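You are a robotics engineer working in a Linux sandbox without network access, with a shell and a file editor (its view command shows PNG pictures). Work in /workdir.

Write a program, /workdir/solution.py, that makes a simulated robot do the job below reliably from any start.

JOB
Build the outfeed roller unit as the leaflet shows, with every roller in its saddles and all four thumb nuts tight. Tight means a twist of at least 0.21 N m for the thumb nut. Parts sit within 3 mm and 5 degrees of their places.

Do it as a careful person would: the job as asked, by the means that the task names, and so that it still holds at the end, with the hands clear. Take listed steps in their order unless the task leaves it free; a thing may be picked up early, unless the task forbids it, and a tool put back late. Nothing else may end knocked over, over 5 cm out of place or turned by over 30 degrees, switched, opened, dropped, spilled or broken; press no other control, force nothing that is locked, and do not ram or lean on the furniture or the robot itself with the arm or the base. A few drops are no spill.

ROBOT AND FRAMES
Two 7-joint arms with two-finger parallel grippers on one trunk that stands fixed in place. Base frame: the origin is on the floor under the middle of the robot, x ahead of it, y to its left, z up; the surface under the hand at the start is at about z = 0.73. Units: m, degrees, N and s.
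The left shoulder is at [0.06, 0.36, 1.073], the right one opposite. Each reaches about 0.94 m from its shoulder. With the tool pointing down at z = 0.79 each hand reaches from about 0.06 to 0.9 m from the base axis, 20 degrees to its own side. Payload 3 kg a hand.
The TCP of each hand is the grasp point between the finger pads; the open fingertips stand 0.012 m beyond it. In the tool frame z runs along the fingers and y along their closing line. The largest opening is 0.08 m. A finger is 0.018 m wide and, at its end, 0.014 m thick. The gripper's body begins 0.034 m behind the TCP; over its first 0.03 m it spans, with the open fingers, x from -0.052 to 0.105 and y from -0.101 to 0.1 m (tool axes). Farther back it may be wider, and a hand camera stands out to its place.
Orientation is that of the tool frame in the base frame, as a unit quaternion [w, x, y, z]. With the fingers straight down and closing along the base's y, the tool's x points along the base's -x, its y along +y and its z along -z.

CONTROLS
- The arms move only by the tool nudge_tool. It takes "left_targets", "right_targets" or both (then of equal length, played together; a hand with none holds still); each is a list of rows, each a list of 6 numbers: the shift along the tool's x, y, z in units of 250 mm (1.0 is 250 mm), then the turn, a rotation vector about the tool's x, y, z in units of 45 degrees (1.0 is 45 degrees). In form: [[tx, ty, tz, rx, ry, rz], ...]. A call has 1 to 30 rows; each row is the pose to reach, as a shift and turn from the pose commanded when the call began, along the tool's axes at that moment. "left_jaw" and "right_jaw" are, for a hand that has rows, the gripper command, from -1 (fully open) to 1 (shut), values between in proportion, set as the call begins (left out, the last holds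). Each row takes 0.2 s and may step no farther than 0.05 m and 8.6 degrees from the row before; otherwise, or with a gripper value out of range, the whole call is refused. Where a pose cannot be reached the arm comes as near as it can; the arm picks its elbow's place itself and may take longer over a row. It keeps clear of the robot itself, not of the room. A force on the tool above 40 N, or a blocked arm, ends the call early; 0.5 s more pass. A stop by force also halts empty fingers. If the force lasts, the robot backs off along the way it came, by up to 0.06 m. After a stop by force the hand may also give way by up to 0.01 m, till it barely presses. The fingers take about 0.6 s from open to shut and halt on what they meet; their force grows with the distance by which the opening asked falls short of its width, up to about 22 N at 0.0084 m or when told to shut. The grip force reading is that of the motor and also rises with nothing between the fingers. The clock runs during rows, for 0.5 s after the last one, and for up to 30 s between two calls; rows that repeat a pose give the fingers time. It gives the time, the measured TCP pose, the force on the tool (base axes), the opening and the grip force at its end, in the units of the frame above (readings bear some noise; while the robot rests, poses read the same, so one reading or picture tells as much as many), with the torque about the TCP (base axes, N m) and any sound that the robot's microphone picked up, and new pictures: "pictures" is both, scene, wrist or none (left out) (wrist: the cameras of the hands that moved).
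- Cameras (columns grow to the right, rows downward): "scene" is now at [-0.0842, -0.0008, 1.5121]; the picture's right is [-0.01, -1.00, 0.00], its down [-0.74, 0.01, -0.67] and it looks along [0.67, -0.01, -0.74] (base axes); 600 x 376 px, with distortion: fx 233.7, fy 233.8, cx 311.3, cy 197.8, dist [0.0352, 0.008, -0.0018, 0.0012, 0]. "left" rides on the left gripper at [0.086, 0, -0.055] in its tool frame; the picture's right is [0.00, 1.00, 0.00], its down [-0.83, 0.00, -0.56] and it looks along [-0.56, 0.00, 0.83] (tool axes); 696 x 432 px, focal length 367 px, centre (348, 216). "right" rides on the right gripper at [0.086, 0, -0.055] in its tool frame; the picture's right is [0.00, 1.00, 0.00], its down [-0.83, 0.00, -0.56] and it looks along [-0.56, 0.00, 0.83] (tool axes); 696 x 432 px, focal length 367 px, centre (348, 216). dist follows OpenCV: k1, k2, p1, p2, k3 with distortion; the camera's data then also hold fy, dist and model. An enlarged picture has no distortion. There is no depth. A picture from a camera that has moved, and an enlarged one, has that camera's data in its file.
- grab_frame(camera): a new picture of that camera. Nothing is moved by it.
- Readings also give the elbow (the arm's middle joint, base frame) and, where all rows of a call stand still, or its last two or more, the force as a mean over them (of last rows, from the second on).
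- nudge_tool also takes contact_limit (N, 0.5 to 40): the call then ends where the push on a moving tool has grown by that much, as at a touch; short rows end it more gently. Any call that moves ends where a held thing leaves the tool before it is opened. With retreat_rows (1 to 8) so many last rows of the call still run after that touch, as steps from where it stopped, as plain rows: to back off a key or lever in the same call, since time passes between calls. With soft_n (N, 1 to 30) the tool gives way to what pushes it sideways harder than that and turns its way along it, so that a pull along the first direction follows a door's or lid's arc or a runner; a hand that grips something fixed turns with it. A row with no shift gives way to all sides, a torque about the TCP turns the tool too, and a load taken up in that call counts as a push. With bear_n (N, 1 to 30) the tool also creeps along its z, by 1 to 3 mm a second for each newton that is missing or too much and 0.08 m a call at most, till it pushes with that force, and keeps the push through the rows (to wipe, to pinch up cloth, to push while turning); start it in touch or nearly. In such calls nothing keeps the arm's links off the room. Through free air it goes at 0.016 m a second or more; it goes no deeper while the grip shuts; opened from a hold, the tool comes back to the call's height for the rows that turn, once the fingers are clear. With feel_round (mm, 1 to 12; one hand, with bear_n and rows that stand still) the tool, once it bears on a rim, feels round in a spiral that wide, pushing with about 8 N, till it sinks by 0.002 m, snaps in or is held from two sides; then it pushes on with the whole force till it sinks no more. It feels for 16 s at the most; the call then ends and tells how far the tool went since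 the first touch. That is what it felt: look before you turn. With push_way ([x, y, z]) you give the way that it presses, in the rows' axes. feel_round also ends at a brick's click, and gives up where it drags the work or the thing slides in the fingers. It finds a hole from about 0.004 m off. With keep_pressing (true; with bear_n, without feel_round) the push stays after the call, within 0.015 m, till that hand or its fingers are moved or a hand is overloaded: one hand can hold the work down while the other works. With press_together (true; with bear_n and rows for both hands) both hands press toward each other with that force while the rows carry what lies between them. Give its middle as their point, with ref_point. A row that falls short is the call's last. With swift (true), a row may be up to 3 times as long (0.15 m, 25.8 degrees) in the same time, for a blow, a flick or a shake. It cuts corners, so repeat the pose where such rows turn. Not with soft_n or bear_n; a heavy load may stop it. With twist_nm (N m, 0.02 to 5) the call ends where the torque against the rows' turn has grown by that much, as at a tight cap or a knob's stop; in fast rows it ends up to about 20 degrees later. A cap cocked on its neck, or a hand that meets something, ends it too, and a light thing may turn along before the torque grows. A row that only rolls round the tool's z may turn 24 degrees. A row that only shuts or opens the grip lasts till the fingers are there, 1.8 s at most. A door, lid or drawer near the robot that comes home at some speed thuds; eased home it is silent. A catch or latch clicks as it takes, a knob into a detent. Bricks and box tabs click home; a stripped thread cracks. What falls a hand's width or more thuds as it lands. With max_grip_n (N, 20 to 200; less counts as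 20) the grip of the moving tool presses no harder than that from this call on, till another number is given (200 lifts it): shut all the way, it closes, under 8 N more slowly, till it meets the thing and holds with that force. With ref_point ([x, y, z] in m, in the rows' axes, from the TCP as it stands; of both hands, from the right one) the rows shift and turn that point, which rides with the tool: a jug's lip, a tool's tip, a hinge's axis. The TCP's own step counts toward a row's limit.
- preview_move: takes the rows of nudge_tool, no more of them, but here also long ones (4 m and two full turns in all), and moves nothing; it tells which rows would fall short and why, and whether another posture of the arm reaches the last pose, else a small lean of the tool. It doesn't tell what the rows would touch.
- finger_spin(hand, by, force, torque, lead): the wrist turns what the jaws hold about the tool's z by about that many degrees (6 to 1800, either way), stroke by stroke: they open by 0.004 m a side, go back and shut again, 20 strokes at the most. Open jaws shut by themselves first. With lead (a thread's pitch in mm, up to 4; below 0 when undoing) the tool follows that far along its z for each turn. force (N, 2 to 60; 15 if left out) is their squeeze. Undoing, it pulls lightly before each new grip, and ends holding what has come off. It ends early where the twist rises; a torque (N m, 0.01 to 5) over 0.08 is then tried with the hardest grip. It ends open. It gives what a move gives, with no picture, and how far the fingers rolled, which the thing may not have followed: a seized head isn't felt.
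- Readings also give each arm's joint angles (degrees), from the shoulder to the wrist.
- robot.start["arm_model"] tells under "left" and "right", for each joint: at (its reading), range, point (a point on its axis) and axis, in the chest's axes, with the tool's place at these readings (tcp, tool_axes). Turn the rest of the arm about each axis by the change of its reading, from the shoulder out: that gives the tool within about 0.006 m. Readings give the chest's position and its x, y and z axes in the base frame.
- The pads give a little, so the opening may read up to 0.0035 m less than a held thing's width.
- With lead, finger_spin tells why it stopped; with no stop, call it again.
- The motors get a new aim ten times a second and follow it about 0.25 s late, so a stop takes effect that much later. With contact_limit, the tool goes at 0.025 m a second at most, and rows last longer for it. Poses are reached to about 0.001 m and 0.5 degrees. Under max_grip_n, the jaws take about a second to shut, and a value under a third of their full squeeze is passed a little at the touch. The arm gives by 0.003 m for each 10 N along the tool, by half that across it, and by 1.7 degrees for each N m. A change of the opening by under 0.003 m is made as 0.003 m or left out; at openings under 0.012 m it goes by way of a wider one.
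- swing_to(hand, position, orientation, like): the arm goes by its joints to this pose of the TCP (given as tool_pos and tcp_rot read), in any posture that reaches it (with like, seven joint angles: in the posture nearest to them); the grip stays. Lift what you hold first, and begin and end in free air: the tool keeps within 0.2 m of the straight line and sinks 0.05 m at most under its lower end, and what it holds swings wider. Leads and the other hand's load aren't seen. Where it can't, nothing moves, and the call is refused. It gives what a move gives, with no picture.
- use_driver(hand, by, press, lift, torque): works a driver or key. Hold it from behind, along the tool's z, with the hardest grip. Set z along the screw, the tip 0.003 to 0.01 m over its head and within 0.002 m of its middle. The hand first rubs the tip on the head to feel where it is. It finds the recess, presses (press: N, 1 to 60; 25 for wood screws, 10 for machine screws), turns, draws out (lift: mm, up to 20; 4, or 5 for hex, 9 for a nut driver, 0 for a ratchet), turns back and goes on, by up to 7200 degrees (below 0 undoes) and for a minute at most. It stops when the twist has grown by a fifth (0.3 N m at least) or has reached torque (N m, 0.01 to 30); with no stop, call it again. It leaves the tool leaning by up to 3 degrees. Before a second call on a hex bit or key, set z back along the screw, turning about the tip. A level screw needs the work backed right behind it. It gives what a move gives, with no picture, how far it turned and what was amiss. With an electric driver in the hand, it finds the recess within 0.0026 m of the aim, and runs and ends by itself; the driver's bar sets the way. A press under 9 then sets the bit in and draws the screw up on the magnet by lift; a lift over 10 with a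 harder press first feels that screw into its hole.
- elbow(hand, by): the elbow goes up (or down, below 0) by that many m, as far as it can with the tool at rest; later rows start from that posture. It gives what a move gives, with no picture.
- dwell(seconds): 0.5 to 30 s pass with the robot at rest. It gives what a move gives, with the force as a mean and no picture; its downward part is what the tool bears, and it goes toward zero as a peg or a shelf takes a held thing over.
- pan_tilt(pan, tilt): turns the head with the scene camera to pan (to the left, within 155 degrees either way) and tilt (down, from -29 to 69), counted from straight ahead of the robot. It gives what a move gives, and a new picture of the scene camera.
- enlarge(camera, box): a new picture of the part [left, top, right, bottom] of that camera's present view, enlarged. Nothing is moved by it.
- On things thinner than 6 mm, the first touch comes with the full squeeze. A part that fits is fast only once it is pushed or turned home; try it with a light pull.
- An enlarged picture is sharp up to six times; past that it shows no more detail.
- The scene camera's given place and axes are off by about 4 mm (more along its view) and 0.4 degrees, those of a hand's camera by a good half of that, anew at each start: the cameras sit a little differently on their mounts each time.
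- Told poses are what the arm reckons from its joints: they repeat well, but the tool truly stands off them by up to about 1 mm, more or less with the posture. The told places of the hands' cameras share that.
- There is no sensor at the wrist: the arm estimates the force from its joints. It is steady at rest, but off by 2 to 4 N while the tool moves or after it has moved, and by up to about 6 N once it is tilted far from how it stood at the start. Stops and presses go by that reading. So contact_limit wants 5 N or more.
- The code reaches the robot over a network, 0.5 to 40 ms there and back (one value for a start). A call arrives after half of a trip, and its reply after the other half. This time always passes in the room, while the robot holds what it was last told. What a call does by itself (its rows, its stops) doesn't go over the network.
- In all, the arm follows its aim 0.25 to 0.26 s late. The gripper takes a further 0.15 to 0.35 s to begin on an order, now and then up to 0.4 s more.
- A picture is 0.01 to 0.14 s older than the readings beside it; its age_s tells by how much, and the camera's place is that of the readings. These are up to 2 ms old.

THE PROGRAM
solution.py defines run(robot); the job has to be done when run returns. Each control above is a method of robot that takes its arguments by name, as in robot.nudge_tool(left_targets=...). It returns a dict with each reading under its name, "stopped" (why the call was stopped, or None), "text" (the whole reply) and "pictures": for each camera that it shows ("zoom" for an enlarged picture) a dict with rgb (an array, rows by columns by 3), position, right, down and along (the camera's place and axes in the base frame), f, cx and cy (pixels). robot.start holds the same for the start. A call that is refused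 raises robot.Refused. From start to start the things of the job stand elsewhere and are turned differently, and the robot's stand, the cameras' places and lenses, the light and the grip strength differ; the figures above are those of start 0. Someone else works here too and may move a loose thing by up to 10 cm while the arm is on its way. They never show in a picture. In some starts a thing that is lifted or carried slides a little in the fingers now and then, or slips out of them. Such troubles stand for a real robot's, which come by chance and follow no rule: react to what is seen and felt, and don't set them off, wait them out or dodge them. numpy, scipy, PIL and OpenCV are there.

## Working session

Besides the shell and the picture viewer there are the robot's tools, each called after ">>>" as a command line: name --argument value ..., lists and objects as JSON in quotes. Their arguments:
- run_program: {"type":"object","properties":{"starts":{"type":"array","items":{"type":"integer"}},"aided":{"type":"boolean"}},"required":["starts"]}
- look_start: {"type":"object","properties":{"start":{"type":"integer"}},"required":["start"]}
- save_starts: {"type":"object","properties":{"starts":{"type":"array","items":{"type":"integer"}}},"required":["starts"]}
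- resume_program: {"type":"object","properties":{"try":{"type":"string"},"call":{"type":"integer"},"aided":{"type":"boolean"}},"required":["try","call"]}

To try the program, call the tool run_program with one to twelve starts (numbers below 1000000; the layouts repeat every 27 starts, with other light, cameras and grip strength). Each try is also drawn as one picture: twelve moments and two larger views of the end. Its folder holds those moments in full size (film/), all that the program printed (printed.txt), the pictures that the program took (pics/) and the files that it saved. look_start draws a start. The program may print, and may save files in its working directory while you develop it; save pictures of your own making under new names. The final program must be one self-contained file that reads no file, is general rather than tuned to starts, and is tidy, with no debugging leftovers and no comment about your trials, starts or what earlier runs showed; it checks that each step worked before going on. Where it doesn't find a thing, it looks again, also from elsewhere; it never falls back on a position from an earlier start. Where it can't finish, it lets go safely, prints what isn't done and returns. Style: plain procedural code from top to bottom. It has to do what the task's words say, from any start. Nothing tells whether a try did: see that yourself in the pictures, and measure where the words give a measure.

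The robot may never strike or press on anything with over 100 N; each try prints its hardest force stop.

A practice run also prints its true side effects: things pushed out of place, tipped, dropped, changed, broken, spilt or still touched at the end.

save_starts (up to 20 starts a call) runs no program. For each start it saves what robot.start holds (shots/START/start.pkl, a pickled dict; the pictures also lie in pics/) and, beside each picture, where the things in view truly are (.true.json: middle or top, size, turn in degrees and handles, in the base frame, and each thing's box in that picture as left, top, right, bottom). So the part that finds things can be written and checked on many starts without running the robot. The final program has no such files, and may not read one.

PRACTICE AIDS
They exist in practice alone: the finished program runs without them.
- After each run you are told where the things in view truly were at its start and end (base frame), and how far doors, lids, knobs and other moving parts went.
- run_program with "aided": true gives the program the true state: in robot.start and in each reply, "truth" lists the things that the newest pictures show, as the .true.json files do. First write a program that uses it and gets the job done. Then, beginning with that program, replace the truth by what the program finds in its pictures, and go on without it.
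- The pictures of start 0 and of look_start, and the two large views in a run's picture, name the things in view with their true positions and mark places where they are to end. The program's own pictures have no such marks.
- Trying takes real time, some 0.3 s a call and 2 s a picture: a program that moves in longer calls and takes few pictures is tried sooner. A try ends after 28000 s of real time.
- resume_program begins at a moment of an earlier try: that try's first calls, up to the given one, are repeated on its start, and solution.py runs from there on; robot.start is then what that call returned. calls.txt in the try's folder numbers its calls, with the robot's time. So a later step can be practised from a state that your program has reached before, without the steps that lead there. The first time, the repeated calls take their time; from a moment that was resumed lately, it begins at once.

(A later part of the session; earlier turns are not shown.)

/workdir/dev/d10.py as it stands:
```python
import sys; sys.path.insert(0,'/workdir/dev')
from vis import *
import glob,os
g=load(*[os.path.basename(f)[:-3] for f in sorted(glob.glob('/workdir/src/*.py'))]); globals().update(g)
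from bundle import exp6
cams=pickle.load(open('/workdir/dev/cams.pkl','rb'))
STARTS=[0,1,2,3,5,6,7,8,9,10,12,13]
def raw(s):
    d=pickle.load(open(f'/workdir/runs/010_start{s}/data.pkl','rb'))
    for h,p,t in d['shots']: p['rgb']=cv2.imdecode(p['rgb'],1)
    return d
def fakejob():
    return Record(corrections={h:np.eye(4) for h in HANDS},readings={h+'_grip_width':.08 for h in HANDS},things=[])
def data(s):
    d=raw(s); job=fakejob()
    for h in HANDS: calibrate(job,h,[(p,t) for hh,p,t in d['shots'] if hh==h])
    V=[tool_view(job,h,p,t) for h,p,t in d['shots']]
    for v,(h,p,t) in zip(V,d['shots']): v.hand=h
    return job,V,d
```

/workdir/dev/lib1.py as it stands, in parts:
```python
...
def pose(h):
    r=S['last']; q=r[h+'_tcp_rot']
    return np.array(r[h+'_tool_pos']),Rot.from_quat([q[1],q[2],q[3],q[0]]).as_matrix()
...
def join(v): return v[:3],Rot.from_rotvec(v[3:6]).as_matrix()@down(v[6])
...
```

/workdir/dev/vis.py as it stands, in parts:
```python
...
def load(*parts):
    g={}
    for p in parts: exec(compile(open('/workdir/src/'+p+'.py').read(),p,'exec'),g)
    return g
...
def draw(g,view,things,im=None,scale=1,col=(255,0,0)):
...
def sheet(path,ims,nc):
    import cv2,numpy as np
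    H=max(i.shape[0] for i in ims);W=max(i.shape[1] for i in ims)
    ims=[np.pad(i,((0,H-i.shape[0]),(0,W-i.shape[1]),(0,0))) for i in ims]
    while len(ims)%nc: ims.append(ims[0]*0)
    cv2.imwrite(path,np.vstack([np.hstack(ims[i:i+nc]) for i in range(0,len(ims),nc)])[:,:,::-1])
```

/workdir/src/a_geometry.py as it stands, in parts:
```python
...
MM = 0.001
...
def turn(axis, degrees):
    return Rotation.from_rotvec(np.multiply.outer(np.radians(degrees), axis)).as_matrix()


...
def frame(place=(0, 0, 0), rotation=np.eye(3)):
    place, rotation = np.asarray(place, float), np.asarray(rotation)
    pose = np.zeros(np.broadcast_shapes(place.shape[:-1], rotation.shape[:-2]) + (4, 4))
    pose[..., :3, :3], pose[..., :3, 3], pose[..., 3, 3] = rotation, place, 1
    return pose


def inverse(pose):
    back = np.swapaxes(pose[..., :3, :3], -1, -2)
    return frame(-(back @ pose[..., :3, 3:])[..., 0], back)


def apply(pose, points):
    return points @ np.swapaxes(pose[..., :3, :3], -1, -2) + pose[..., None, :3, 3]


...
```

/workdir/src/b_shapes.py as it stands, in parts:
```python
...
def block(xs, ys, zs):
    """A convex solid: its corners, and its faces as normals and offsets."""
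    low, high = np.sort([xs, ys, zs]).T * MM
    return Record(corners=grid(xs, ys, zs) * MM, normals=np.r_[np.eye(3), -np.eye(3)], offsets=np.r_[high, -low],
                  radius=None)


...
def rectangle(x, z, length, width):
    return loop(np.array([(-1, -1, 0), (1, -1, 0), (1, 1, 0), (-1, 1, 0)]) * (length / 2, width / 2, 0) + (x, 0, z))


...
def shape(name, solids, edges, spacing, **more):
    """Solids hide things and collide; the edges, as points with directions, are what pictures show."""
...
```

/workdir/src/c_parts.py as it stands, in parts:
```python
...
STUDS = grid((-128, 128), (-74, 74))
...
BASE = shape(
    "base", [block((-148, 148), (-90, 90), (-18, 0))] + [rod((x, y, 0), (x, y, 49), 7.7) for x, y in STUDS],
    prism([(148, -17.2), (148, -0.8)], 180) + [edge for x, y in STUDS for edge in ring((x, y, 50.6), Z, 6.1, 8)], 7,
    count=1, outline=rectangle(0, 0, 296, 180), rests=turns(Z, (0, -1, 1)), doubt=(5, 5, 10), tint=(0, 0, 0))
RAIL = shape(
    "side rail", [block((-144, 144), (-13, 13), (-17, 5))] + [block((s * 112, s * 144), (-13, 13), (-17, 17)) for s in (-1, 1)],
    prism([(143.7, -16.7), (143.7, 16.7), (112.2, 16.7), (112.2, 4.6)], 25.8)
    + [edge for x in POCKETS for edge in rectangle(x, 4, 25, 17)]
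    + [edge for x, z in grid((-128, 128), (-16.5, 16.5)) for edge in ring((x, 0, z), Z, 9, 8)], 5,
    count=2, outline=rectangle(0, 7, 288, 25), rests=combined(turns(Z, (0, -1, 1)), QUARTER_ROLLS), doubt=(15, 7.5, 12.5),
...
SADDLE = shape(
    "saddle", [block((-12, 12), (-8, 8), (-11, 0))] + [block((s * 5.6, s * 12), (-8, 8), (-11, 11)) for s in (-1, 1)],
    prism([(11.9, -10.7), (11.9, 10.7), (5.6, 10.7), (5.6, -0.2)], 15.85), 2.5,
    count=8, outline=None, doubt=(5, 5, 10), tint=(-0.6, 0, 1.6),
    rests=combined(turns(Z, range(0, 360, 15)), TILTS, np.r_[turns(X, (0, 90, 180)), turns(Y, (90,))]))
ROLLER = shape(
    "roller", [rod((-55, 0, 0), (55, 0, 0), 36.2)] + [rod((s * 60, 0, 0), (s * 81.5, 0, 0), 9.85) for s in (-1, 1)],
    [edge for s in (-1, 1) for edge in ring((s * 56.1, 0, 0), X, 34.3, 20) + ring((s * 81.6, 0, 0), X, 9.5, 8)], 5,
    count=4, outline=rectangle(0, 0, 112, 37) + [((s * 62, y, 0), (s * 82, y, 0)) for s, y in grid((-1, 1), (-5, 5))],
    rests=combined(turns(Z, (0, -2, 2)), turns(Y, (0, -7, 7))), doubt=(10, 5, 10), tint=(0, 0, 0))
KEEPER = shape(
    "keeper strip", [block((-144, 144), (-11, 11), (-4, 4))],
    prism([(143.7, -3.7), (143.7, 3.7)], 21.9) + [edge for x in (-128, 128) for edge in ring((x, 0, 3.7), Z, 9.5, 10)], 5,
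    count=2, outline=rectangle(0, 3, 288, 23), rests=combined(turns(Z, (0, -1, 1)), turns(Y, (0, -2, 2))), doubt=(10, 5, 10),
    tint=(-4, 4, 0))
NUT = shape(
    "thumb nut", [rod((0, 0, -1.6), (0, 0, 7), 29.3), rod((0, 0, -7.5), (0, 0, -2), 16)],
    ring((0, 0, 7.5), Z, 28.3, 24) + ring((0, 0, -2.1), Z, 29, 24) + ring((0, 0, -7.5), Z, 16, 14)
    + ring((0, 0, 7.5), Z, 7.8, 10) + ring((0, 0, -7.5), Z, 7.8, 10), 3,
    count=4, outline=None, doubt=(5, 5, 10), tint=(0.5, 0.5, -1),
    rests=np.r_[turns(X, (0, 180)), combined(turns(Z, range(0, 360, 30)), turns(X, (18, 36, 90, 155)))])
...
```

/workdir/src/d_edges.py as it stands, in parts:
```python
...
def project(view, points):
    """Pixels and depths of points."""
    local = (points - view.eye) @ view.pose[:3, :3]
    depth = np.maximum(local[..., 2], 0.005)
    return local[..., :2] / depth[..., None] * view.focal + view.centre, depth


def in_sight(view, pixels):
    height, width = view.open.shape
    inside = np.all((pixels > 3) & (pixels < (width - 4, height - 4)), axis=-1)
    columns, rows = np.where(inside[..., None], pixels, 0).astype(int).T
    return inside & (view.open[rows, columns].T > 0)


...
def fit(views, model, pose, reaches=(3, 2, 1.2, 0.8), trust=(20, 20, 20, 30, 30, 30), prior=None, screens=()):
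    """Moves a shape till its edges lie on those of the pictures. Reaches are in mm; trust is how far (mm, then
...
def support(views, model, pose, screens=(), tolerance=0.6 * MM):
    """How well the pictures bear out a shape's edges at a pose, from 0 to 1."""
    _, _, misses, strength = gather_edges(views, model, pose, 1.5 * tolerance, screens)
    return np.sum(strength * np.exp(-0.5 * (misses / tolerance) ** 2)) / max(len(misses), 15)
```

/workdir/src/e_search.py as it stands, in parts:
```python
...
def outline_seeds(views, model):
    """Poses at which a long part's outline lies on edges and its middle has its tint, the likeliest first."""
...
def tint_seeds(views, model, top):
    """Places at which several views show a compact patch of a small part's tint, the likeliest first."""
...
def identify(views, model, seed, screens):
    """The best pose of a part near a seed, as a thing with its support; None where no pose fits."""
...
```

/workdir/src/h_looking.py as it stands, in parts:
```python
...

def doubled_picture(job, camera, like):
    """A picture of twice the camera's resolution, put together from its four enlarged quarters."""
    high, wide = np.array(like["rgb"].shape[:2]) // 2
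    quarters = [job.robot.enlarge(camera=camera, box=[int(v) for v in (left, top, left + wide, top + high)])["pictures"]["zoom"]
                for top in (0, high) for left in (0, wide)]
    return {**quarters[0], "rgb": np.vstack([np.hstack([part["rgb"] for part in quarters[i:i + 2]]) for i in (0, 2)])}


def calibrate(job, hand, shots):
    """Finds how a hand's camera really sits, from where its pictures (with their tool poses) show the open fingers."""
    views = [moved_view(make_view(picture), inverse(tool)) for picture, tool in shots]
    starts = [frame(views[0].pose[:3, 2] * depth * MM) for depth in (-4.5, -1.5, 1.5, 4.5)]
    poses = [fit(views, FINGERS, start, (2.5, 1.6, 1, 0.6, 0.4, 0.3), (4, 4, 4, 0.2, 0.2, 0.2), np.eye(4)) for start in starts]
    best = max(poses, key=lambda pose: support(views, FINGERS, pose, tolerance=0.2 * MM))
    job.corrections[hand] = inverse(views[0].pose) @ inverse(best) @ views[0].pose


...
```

View /workdir/v/a.png

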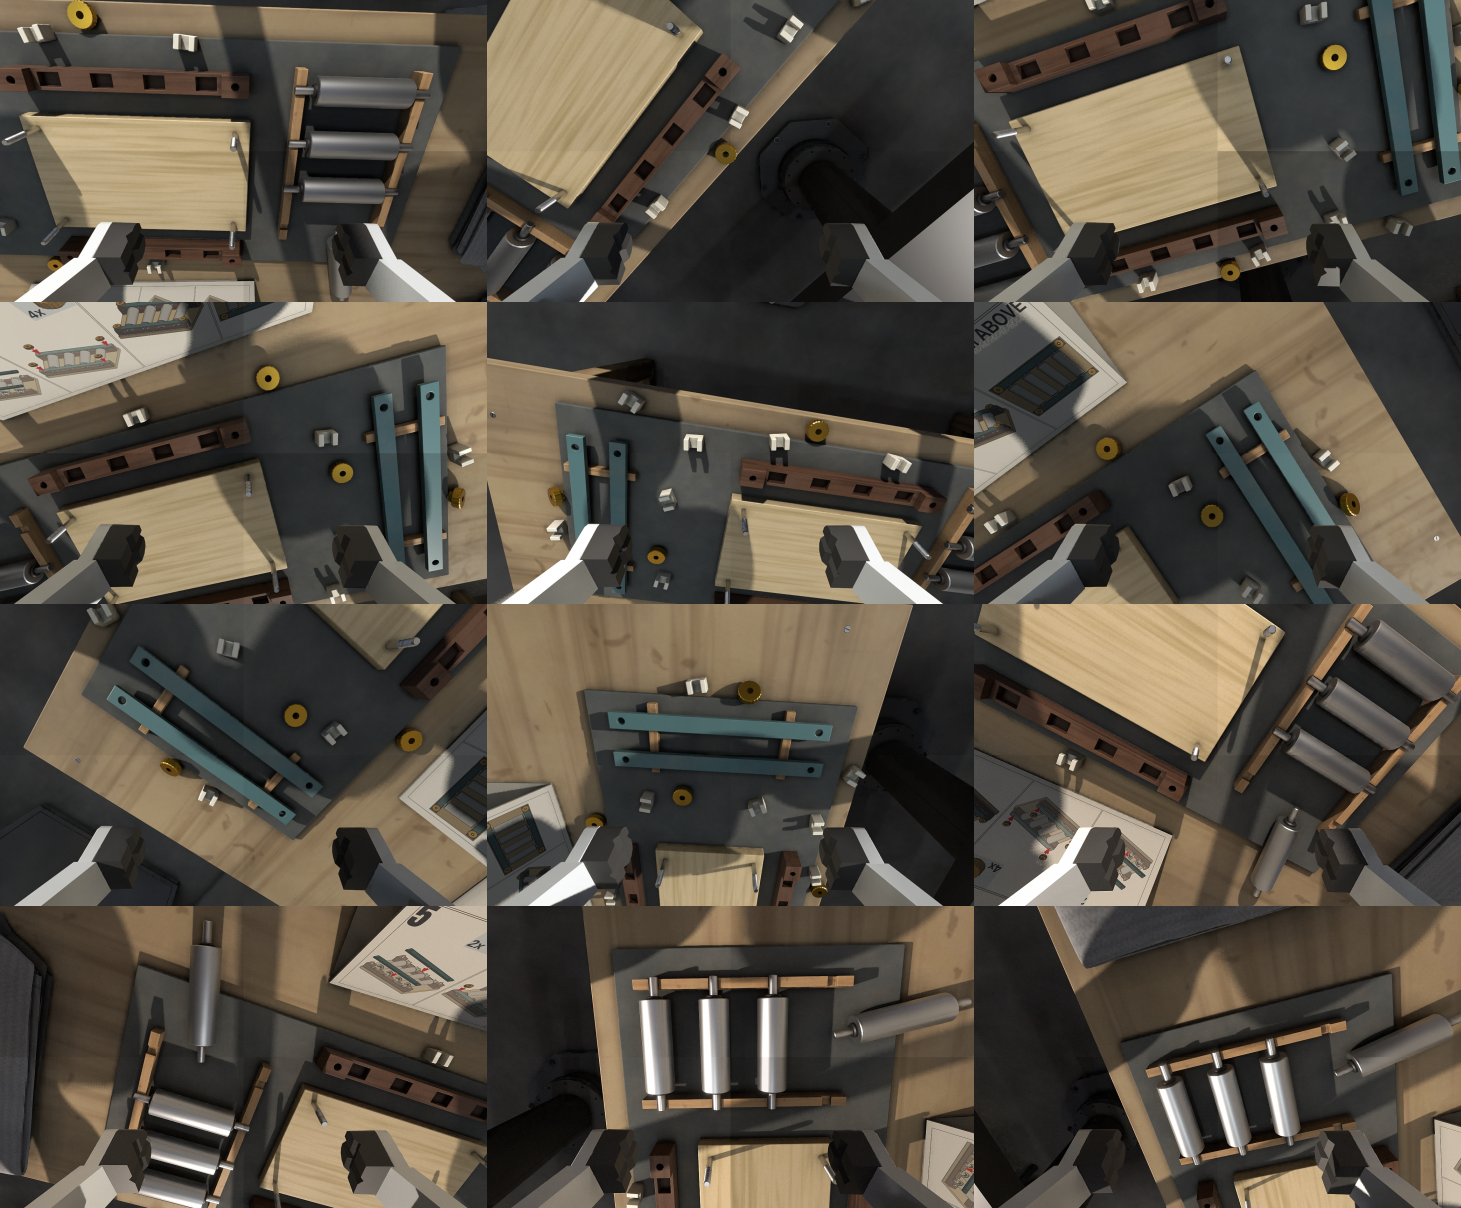

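View /workdir/v/b.png

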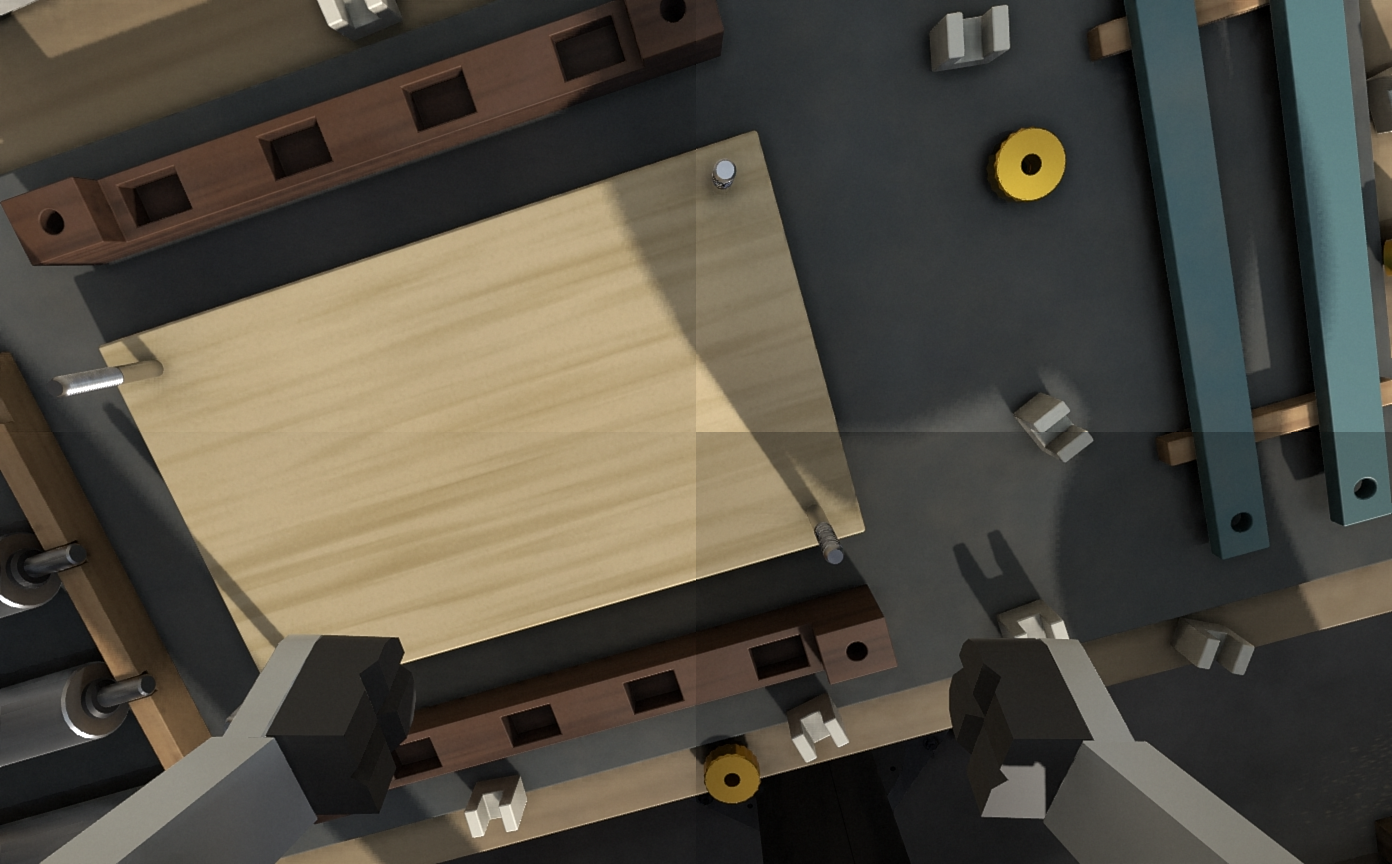

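```bash
cd /workdir; python3 - <<'EOF'
import re
s=open('src/h_looking.py').read()
old=s[s.index('def doubled_picture'):s.index('def calibrate')]
new='''def joined(left, right):
    """Two pictures side by side, the second made as bright as the first along the seam."""
    return np.hstack([left, right * np.median((left[:, -1] + 1.0) / (right[:, 0] + 1.0))])


def doubled_picture(job, camera, like):
    """A picture of twice the camera's resolution, put together from its four enlarged quarters."""
    high, wide = np.array(like["rgb"].shape[:2]) // 2
    quarters = [job.robot.enlarge(camera=camera, box=[int(v) for v in (left, top, left + wide, top + high)])["pictures"]["zoom"]
                for top in (0, high) for left in (0, wide)]
    halves = [joined(left["rgb"], right["rgb"]).swapaxes(0, 1) for left, right in (quarters[:2], quarters[2:])]
    return {**quarters[0], "rgb": np.ascontiguousarray(joined(*halves).swapaxes(0, 1))}


'''
open('src/h_looking.py','w').write(s.replace(old,new))
s=open('dev/d10.py').read()
s=s.replace("""p['rgb']=cv2.imdecode(p['rgb'],1)
""","""
        im=cv2.imdecode(p['rgb'],1); H,W=432,696
        hs=[joined(im[t:t+H,:W],im[t:t+H,W:]).swapaxes(0,1) for t in (0,H)]
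        p['rgb']=np.ascontiguousarray(joined(*hs).swapaxes(0,1)).clip(0,255).astype(np.uint8)
""")
open('dev/d10.py','w').write(s)
EOF
cat > dev/t_seeds2.py <<'EOF'
import sys; sys.path.insert(0,'/workdir/dev')
from d10 import *
for s in map(int,sys.argv[1:]):
    job,V,d=data(s); T=d['truth']+[dict(name='base',centre=list(d['seed'][:3,3]))]; print('start',s)
    for m,key in((BASE,'base'),(RAIL,'rail'),(KEEPER,'keeper'),(ROLLER,'roller'),(SADDLE,'saddle'),(NUT,'nut')):
        t0=time.time()
        S=outline_seeds(V,m) if m.outline else tint_seeds(V,m,.035)[:50 if m is SADDLE else 16]
        t1=time.time()
        F=[(i,identify(V,m,p,())) for i,p in enumerate(S)]; F=[(i,f) for i,f in F if f]
        out=[];used=set()
        for t in T:
            if key in t['name']:
                near=[(f.support,i,f) for i,f in F if np.linalg.norm(f.pose[:3,3]-t['centre'])<.015]
                used|={n[1] for n in near}
                if near:
                    _,i,f=max(near); out.append('#%d %.2f %.1f'%(min(n[1] for n in near),f.support,np.linalg.norm(f.pose[:3,3]-t['centre'])*1e3))
                else: out.append('MISS')
        rest=sorted([(round(float(f.support),2),i) for i,f in F if i not in used])[::-1][:5]
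        print('  %-7s %.0f+%.0fs'%(key,t1-t0,time.time()-t1),', '.join(out),'|',' '.join('%.2f#%d'%r for r in rest),flush=True)
EOF
export OMP_NUM_THREADS=1 OPENBLAS_NUM_THREADS=1; (python3 dev/t_seeds2.py 0 1 2 > /tmp/o1 &  python3 dev/t_seeds2.py 3 5 6 > /tmp/o2; wait); cat /tmp/o1 /tmp/o2
```

```text
start 0
  base    1+2s #0 0.74 3.3 | 0.40#2 0.39#1 0.37#4 0.36#3 0.33#10
  rail    1+4s #1 0.73 0.4, #0 0.66 0.2 | 0.59#4 0.57#8 0.54#3 0.53#2 0.50#6
  keeper  1+4s #1 0.77 0.6, #0 0.78 1.6 | 0.51#15 0.50#11 0.48#14 0.47#10 0.44#8
  roller  1+6s #1 0.73 1.0, #2 0.74 1.7, #0 0.80 1.6, #11 0.70 0.4 | 0.45#8 0.43#5 0.38#12 0.37#14 0.35#7
  saddle  0+19s #35 0.62 1.0, #6 0.81 1.2, #4 0.74 0.4, #38 0.62 1.2, #5 0.70 0.6, #9 0.67 0.8, #30 0.76 0.7, MISS | 0.46#47 0.46#42 0.46#36 0.45#3 0.44#41
  nut     0+2s #2 0.73 0.5 | 0.76#1 0.71#3 0.71#0 0.50#5 0.45#14
start 1
  base    1+2s #0 0.83 9.0 | 0.42#1 0.37#2 0.36#9 0.35#7 0.32#10
  rail    1+4s #0 0.72 0.8, #1 0.78 1.1 | 0.58#3 0.55#4 0.55#2 0.50#5 0.47#16
  keeper  1+4s #1 0.84 1.0, #0 0.81 1.2 | 0.48#4 0.47#8 0.46#10 0.44#14 0.39#15
  roller  1+5s #0 0.72 0.8, #2 0.73 0.9, #1 0.63 1.8, #3 0.64 1.6 | 0.39#23 0.38#14 0.36#21 0.36#17 0.35#24
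  saddle  0+15s #15 0.77 0.9, #6 0.72 0.9, #20 0.75 1.1, #0 0.69 1.0, #23 0.78 0.9, #22 0.74 0.7, #13 0.79 0.9, #8 0.67 1.6 | 0.50#36 0.42#40 0.42#35 0.41#41 0.41#33
  nut     0+2s  | 0.76#1 0.73#0 0.72#3 0.72#2 0.45#6
start 2
  base    1+2s #0 0.65 1.3 | 0.44#7 0.41#5 0.39#8 0.38#1 0.36#2
  rail    1+4s #1 0.55 1.4, #0 0.68 2.4 | 0.52#8 0.52#4 0.48#6 0.47#10 0.47#3
  keeper  1+4s #1 0.64 2.0, #0 0.67 0.8 | 0.56#7 0.49#10 0.48#11 0.42#15 0.42#6
  roller  1+5s #3 0.64 1.6, #2 0.60 0.9, #0 0.60 0.9, #1 0.58 0.5 | 0.38#29 0.36#7 0.36#5 0.35#21 0.33#28
  saddle  0+16s #38 0.53 1.6, #29 0.60 1.2, #17 0.55 2.0, #11 0.56 1.7, #35 0.54 3.2, #26 0.59 1.0, #5 0.53 1.2, #12 0.53 1.0 | 0.44#42 0.43#36 0.41#41 0.41#1 0.37#40
  nut     0+2s  | 0.68#2 0.61#0 0.58#3 0.56#1 0.47#13
start 3
  base    1+2s #0 0.68 10.8 | 0.45#2 0.35#4 0.35#3 0.34#1 0.33#9
  rail    1+4s #0 0.68 3.5, #1 0.67 1.6 | 0.55#2 0.52#3 0.47#9 0.42#16 0.42#15
  keeper  1+4s #1 0.72 1.9, #0 0.74 1.7 | 0.57#10 0.48#15 0.48#8 0.48#2 0.47#12
  roller  1+5s #2 0.67 1.4, #0 0.71 1.7, #1 0.68 1.8, #4 0.58 1.9 | 0.41#21 0.41#13 0.39#23 0.39#17 0.38#19
  saddle  0+17s #0 0.71 2.5, #11 0.63 3.0, #9 0.76 3.5, #34 0.73 2.8, #23 0.68 2.3, #6 0.66 3.5, #4 0.66 1.7, #19 0.71 2.3 | 0.47#47 0.47#30 0.45#36 0.45#5 0.44#33
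  nut     0+2s  | 0.76#1 0.75#0 0.73#2 0.69#3 0.43#6
start 5
  base    1+2s #0 0.74 13.6 | 0.45#2 0.44#1 0.37#5 0.36#8 0.35#4
  rail    1+4s #0 0.68 2.1, #1 0.76 2.3 | 0.54#5 0.53#2 0.52#3 0.44#4 0.43#17
  keeper  1+4s #1 0.73 1.5, #0 0.72 1.6 | 0.50#7 0.49#14 0.48#13 0.47#17 0.47#9
  roller  1+5s #4 0.66 2.2, #2 0.64 0.4, #0 0.64 1.4, #5 0.64 1.3 | 0.38#23 0.38#12 0.36#25 0.36#21 0.35#26
  saddle  0+14s #14 0.65 2.0, #29 0.69 2.0, #9 0.71 1.9, #2 0.66 2.3, #7 0.69 1.8, #8 0.67 2.2, #4 0.77 2.2, #25 0.75 1.7 | 0.48#45 0.46#42 0.43#3 0.41#44 0.40#49
  nut     0+2s #3 0.74 1.6 | 0.73#1 0.68#2 0.68#0 0.44#4 0.42#5
start 6
  base    1+2s #0 0.74 10.0 | 0.42#2 0.38#6 0.36#4 0.33#3 0.32#5
  rail    1+5s #1 0.72 1.2, #0 0.72 0.9 | 0.57#2 0.52#10 0.52#3 0.51#12 0.50#6
  keeper  1+4s #1 0.81 0.7, #0 0.78 0.7 | 0.47#3 0.45#17 0.44#16 0.44#14 0.44#9
  roller  1+5s #0 0.63 0.9, #1 0.74 0.9, #10 0.68 1.0, #2 0.69 1.4 | 0.38#7 0.37#19 0.36#16 0.36#13 0.35#5
  saddle  0+15s #28 0.73 0.9, #6 0.75 1.1, #25 0.73 0.9, #24 0.73 0.8, #1 0.76 0.8, #4 0.69 1.0, #22 0.76 0.9, #8 0.77 0.5 | 0.50#27 0.47#23 0.45#42 0.43#36 0.42#35
  nut     0+2s  | 0.77#3 0.77#2 0.71#1 0.68#0 0.43#7
```

```bash
cd /workdir; cat dev/exp3.py | cut -c1-220 | head -70; python3 - <<'EOF'
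import json,glob,pickle
names={}
for f in glob.glob('shots/*/pics/*.true.json'):
    d=json.load(open(f))
    for t in (d if isinstance(d,list) else d.get('things',d.get('truth',[]))):
        names.setdefault(t['name'],t)
for s in [0,1,2,3,5,6,7,8,9,10,12,13]:
    for t in pickle.load(open(f'runs/010_start{s}/data.pkl','rb'))['truth']: names.setdefault(t['name'],t)
for k,t in names.items(): print(k,t.get('size'),t.get('centre'))
EOF
```

```text
def run(robot):
    job=Record(robot=robot,readings=dict(robot.start),aim={},shoulders={h:np.array([.06,.36*SIDE[h],1.073]) for h in HANDS})
    h='right'
    def show(tag):
        r=job.readings; R=tool_pose(job,h)
        print(tag,r['t'],'yaw %.1f'%np.degrees(np.arctan2(R[1,0],R[0,0])),'M',r[h+'_moment'],'w',r[h+'_grip_width'],r[h+'_tool_pos'],r[h+'_joint angles'][-1],r['stopped'])
    def roll(a,n=1,**kw):
        note(job,robot.nudge_tool(right_targets=[[0,0,0,0,0,a/45*(i+1)/n] for i in range(n)]+[[0,0,0,0,0,a/45]],**kw)); show('roll %g'%a)
    show('start')
    roll(3);roll(3);roll(-3);roll(-3)
    set_jaws(job,h,0); show('grip')
    for i in range(8): roll(-2)
    for i in range(6): roll(-4)
    for i in range(22): roll(3)
    set_jaws(job,h,.04); show('open')
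    for t in (.3,.45,.6):
        r=note(job,robot.finger_spin(hand=h,by=360,force=15,torque=t,lead=1.25)); print(t,r['fingers rolled'],r['strokes'],r['text'].splitlines()[-1]); show('spun')
side rail [0.288, 0.026, 0.034] [0.581, -0.09, 0.756]
keeper strip [0.288, 0.022, 0.008] [0.71, -0.402, 0.753]
nylon saddle [0.024, 0.016, 0.022] [0.507, -0.236, 0.738]
steel roller [0.035, 0.164, 0.035] [0.585, 0.191, 0.759]
thumb nut [0.03, 0.028, 0.015] [0.461, 0.01, 0.737]
```

```bash
cd /workdir; cat > /tmp/a.py <<'EOF'
import sys; sys.path.insert(0,'/workdir/dev')
from d10 import *
def mosaic(V,xb,yb,z=.745,c=.0015):
    xs=xb+.30-np.arange(0,.58,c); ys=yb+.52-np.arange(0,1.08,c)
    P=np.stack(np.broadcast_arrays(xs[:,None],ys[None],z),-1)
    best=np.full(P.shape[:2],9.); out=np.zeros(P.shape[:2]+(3,),np.uint8)
    for v in V:
        px=project(v,P)[0]; ok=in_sight(v,px); d=np.linalg.norm(P[...,:2]-v.eye[:2],axis=-1)
        im=cv2.remap(cv2.GaussianBlur(v.rgb,(0,0),1.2),px.astype(np.float32),None,cv2.INTER_LINEAR)
        m=ok&(d<best); out[m]=im[m]; best[m]=d[m]
    return (255*(out/255.)**.7).astype(np.uint8)
ims=[]
for s in [1,2,3,5,6,7,8,9,10,13]:
    job,V,d=data(s); im=mosaic(V,*d['seed'][:2,3]); cv2.putText(im,str(s),(5,25),0,.9,(255,0,0),2); ims.append(im)
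sheet('/workdir/v/a.png',ims,2)
EOF
python3 /tmp/a.py
```

```text
(no output)
```

View /workdir/v/a.png

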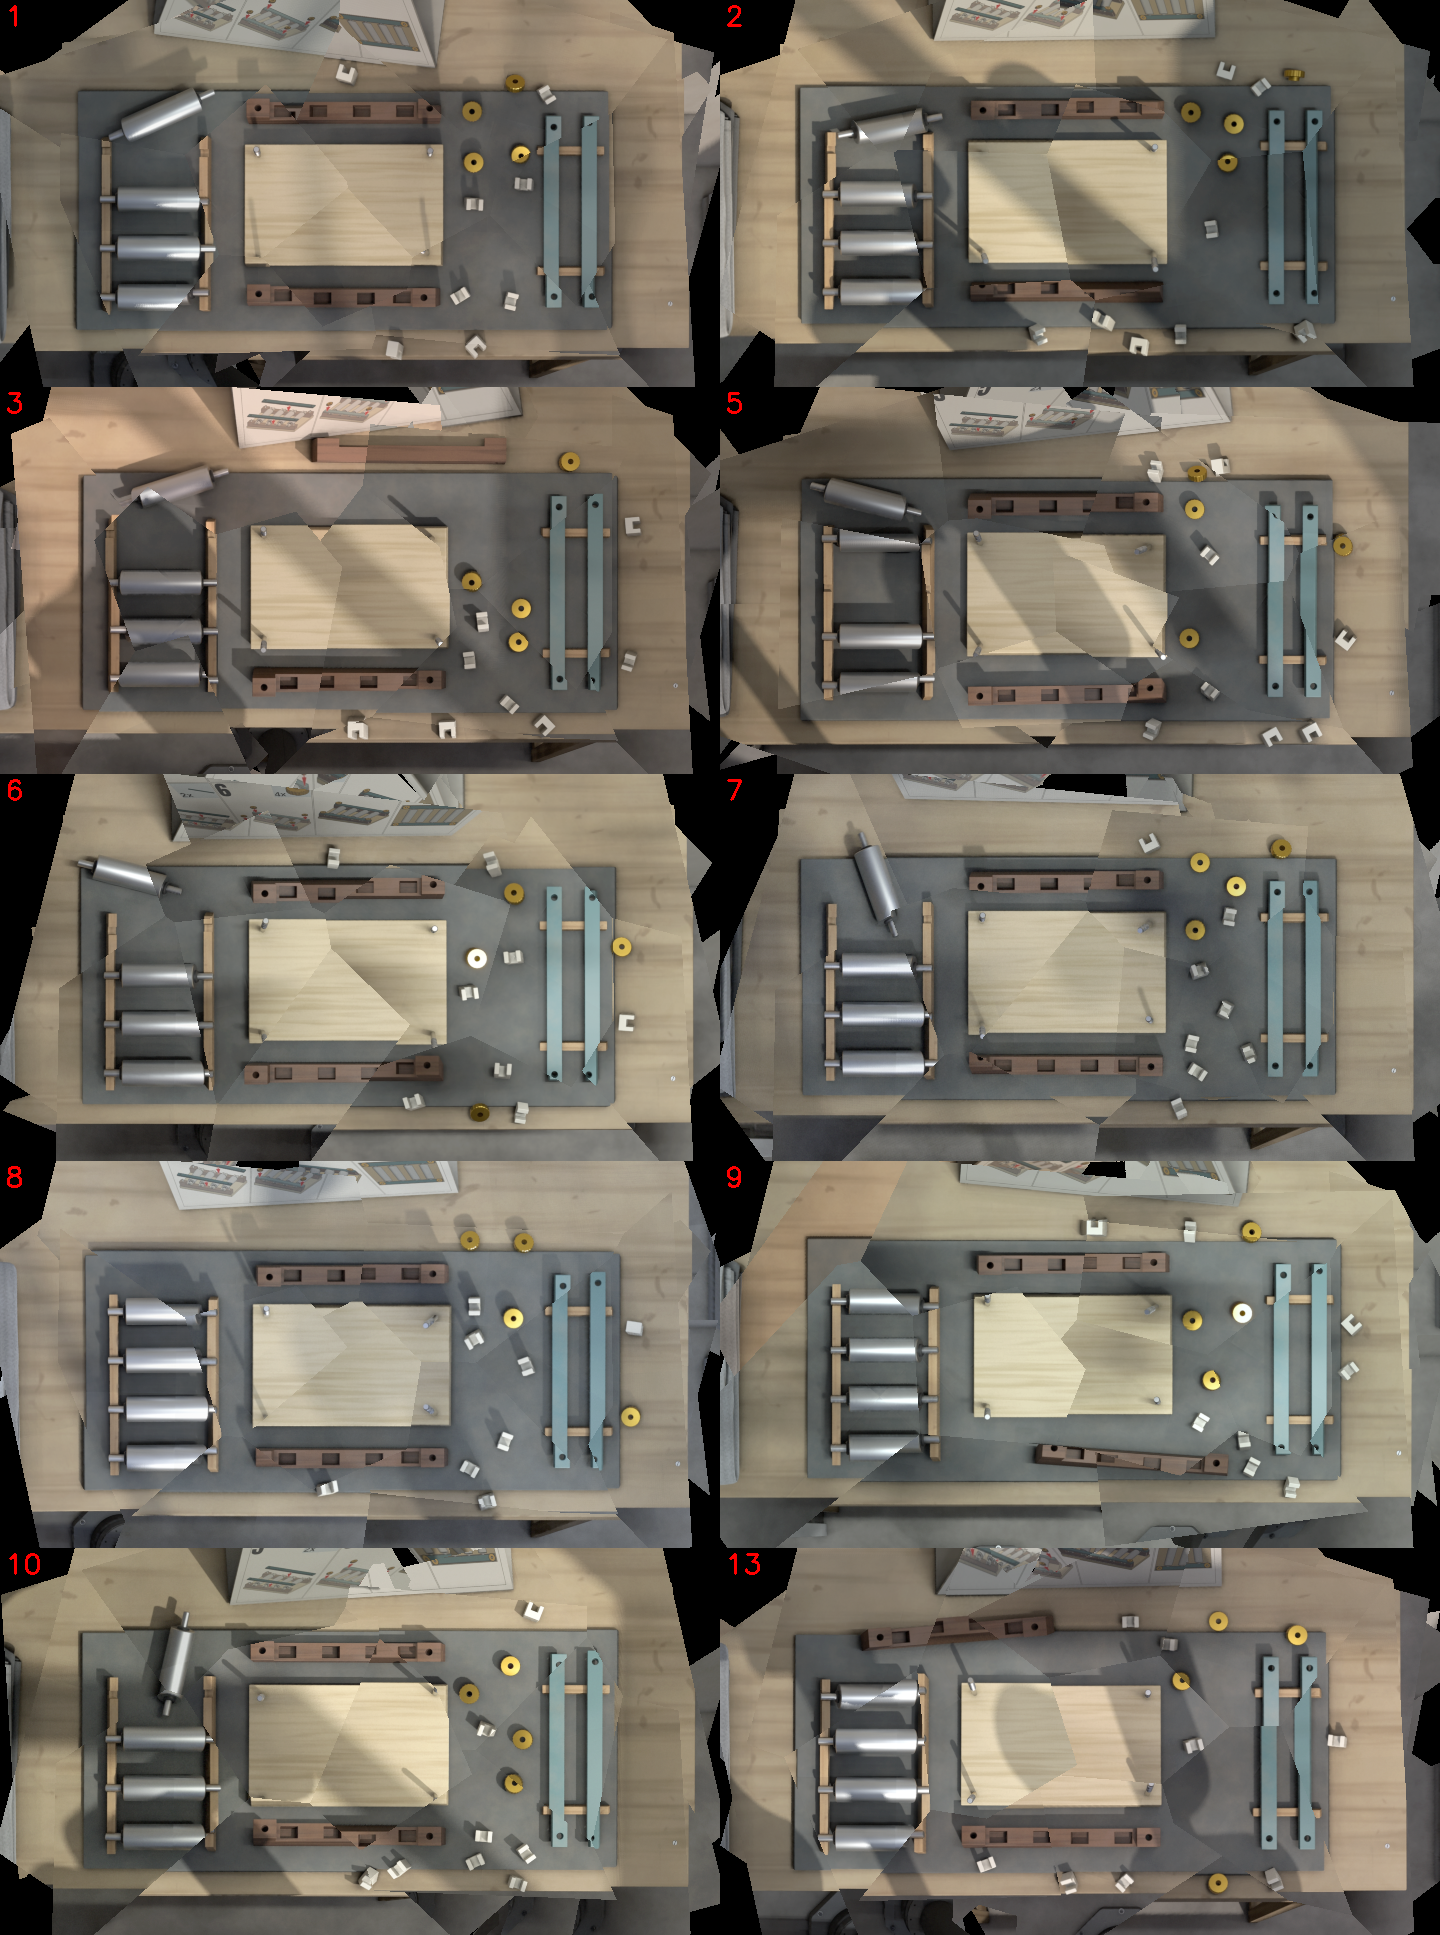

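```bash
cd /workdir; cat > /tmp/a.py <<'EOF'
import sys; sys.path.insert(0,'/workdir/dev')
from d10 import *
np.set_printoptions(precision=1,suppress=True,linewidth=200)
def sh(name,solids,edges,sp): return shape(name,solids,edges,sp)
for s in STARTS:
    job,V,d=data(s)
    b=identify(V,BASE,outline_seeds(V,BASE)[0],()).pose
    if b[1,0]<0: b=b@frame(rotation=turn(Z,180))
    st=apply(b,np.c_[STUDS*MM,np.zeros(4)])
    r=[min(np.hypot(p[0]-.06,p[1]-.36*k) for k in(1,-1)) for p in st]
    out=[s,np.round(b[:3,3]*1e3),'reach %.3f'%max(r)]
    # mat sides
    for e in [((400,-170,-18),(400,170,-18)),((-400,-170,-18),(-400,170,-18)),((-380,180,-18),(380,180,-18)),((-380,-180,-18),(380,-180,-18))]:
        m=shape('e',[block((-1,1),(-1,1),(-900,-899))],[e],8)
        p=fit(V,m,b,(25,15,8,4,2),(30,30,.01,.01,.01,.01))
        k=0 if abs(e[0][0])==400 else 1
        out.append(round((inverse(b)@p)[k,3]*1e3+e[0][k],1))
    print(*out)
    if s in(1,6):
        ims=[]
        for tgt in ((285,0,-5),(-340,90,-10)):
            P=apply(b,np.array([tgt])*MM)[0]
            for v in sorted([v for v in V if in_sight(v,project(v,P[None])[0])[0]],key=lambda v:np.linalg.norm(project(v,P)[0]-v.centre))[:2]:
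                things=[(shape('r',[block((-1,1),(-1,1),(-900,-899))],[e for x in(214,356) for e in rectangle(x,-3,16,260)]+[e for y in(-90,90) for e in [(a+y*Y,c+y*Y) for a,c in rectangle(-340,-8,100,12)]],4),b)]
                im=draw(g,v,things); c=project(v,P)[0].astype(int); im=np.pad(im,((400,400),(400,400),(0,0)))
                ims.append(im[c[1]+100:c[1]+700,c[0]+100:c[0]+700] if tgt[0]>0 else cv2.resize(im[c[1]+250:c[1]+550,c[0]+250:c[0]+550],None,fx=2,fy=2))
        if s==6: sheet('/workdir/v/a.png',ims,2)
EOF
python3 /tmp/a.py
```

```text
0 [668.  60. 757.] reach 0.741 398.4 -399.5 186.4 -172.9
1 [567.  60. 757.] reach 0.651 399.5 -399.7 187.7 -171.1
2 [717.  60. 756.] reach 0.787 400.8 -399.3 187.4 -173.8
3 [718. -90. 755.] reach 0.800 400.0 -401.2 187.9 -172.4
5 [667.  58. 757.] reach 0.740 403.1 -399.1 187.6 -171.9
6 [618. 109. 757.] reach 0.718 398.9 -400.5 187.2 -171.0
7 [667.  60. 756.] reach 0.742 399.1 -400.7 186.0 -172.9
8 [619. -40. 757.] reach 0.689 398.7 -400.0 187.5 -172.8
9 [568. -40. 758.] reach 0.643 402.2 -398.9 187.5 -171.5
10 [719. -39. 756.] reach 0.782 402.4 -401.4 188.5 -172.7
12 [617.  10. 756.] reach 0.677 398.2 -400.9 188.2 -171.4
13 [668.  59. 758.] reach 0.741 402.7 -399.6 187.5 -172.6
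```

View /workdir/v/a.png

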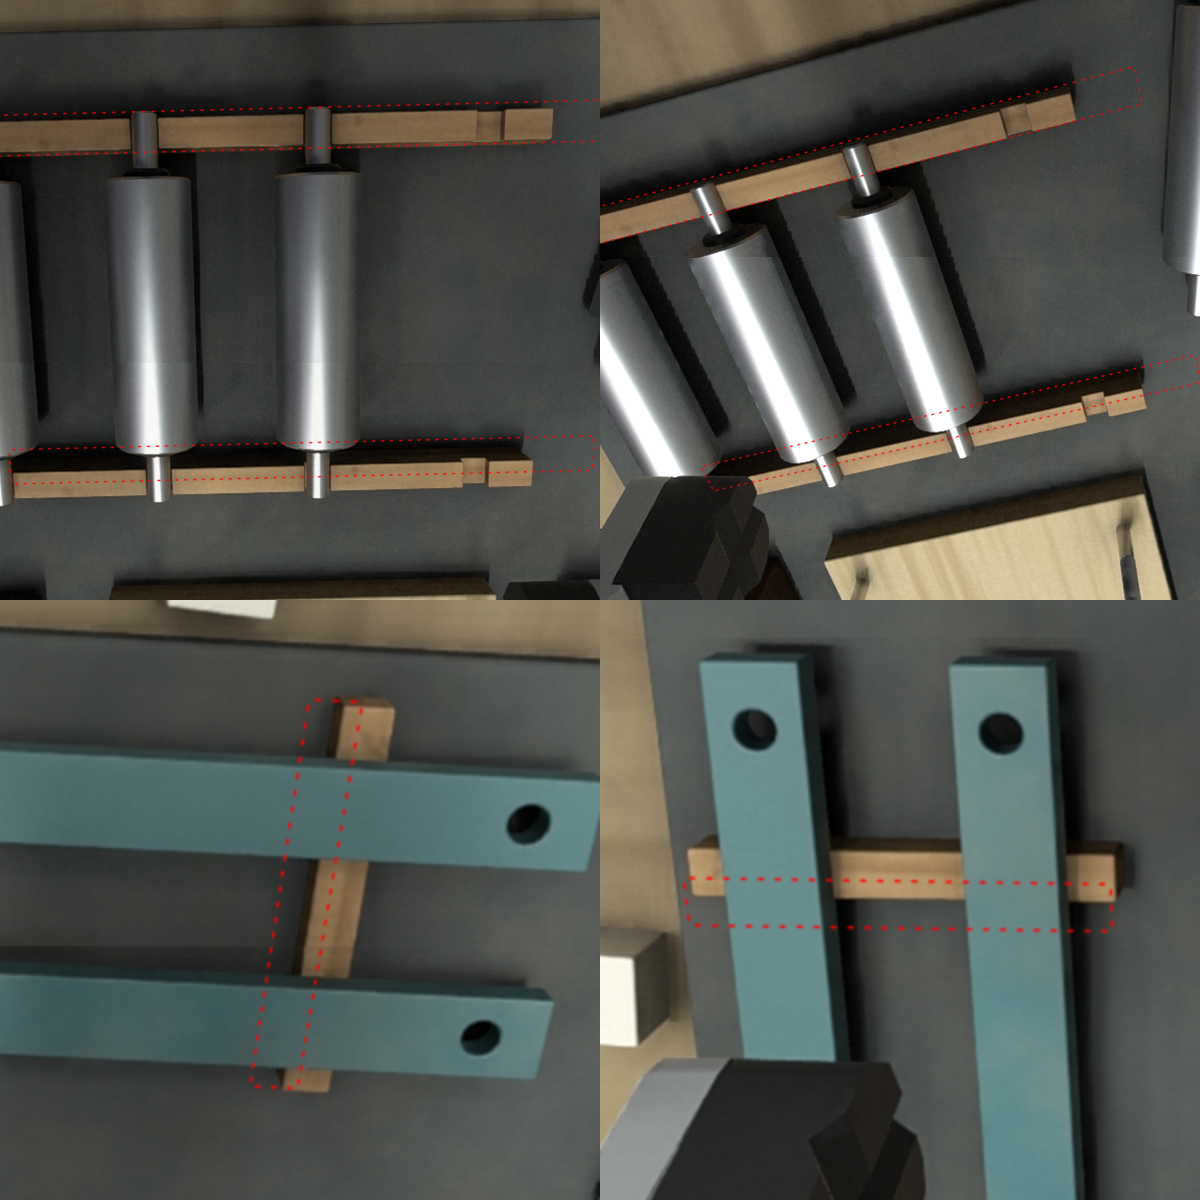

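```bash
cd /workdir; cat > /tmp/a.py <<'EOF'
import sys; sys.path.insert(0,'/workdir/dev')
from d10 import *
np.set_printoptions(precision=1,suppress=True,linewidth=200)
for s in (6,1,9,13):
    job,V,d=data(s)
    b=identify(V,BASE,outline_seeds(V,BASE)[0],()).pose
    if b[1,0]<0: b=b@frame(rotation=turn(Z,180))
    for (x,y,z,R,Ls,Ws,H) in((212,28,6,90,(252,258,264,270),(10,12,14),24),(356,28,6,90,(252,258,264,270),(10,12,14),24),(-340,97,-8,0,(96,100,104),(10,12,14),10),(-340,-83,-8,0,(96,100,104),(10,12,14),10)):
        res=[]
        for L in Ls:
          for W in Ws:
            m=shape('e',[block((-L/2,L/2),(-W/2,W/2),(-H,0))],rectangle(0,-.3,L,W),2)
            p=fit(V,m,b@frame(np.array([x,y,z])*MM,turn(Z,R)),(5,3,2,1.2,.8),(10,10,10,.5,.5,2))
            res.append((support(V,m,p),L,W,(inverse(b)@p)[:3,3]*1e3))
        r=max(res,key=lambda r:r[0]); print(s,'%.2f'%r[0],*r[1:])
EOF
python3 /tmp/a.py; cat runs/009_start0/calls.txt | tail -5 | cut -c1-200; cat dev/exp2.py | cut -c1-200 | sed -n 1,200p | grep -n -i -E 'nut|spin|bear' 
```

```text
6 0.37 252 10 [212.1  27.9  12. ]
6 0.76 258 12 [354.9  27.6   2. ]
6 0.48 100 12 [-339.1   97.7   -7.4]
6 0.49 100 12 [-338.9  -81.7   -7.9]
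1 0.36 252 12 [209.7  26.8   8.2]
1 0.65 258 12 [354.6  28.9   2.2]
1 0.52 100 12 [-339.8   98.3   -7.3]
1 0.57 100 12 [-340.   -81.6   -7. ]
9 0.52 258 12 [208.5  28.2   3.2]
9 0.64 258 12 [355.2  29.7   1.8]
9 0.49 100 12 [-339.6   97.5   -8.1]
9 0.52 100 12 [-339.1  -82.1   -7.9]
13 0.45 258 12 [209.8  29.2   3.9]
13 0.56 252 12 [355.7  29.3   6.6]
13 0.38 104 12 [-339.6   98.7   -9.7]
13 0.42 100 12 [-340.   -81.8   -7.2]
115 315.8 s nudge_tool
116 316.9 s nudge_tool
117 328.5 s finger_spin
118 360.6 s finger_spin
119 391.4 s finger_spin
37:    pnp(job,h,P((.461,.01,.746),90),P((xb-.074,yb-.128,.8235),90),.05,0,.004,'nut',(0,0,0))
39:        r=note(job,robot.finger_spin(hand=h,by=1800,force=15,torque=.3,lead=1.25)); print(r['text']); print([k for k in r]); follow_aim(job,h)
40:        r=robot.grab_frame(camera=h); tr(r,'nut')
41:    go(job,h,shifted(job.aim[h],(0,0,.05)),pictures='both'); tr(job.readings,'nut')
```

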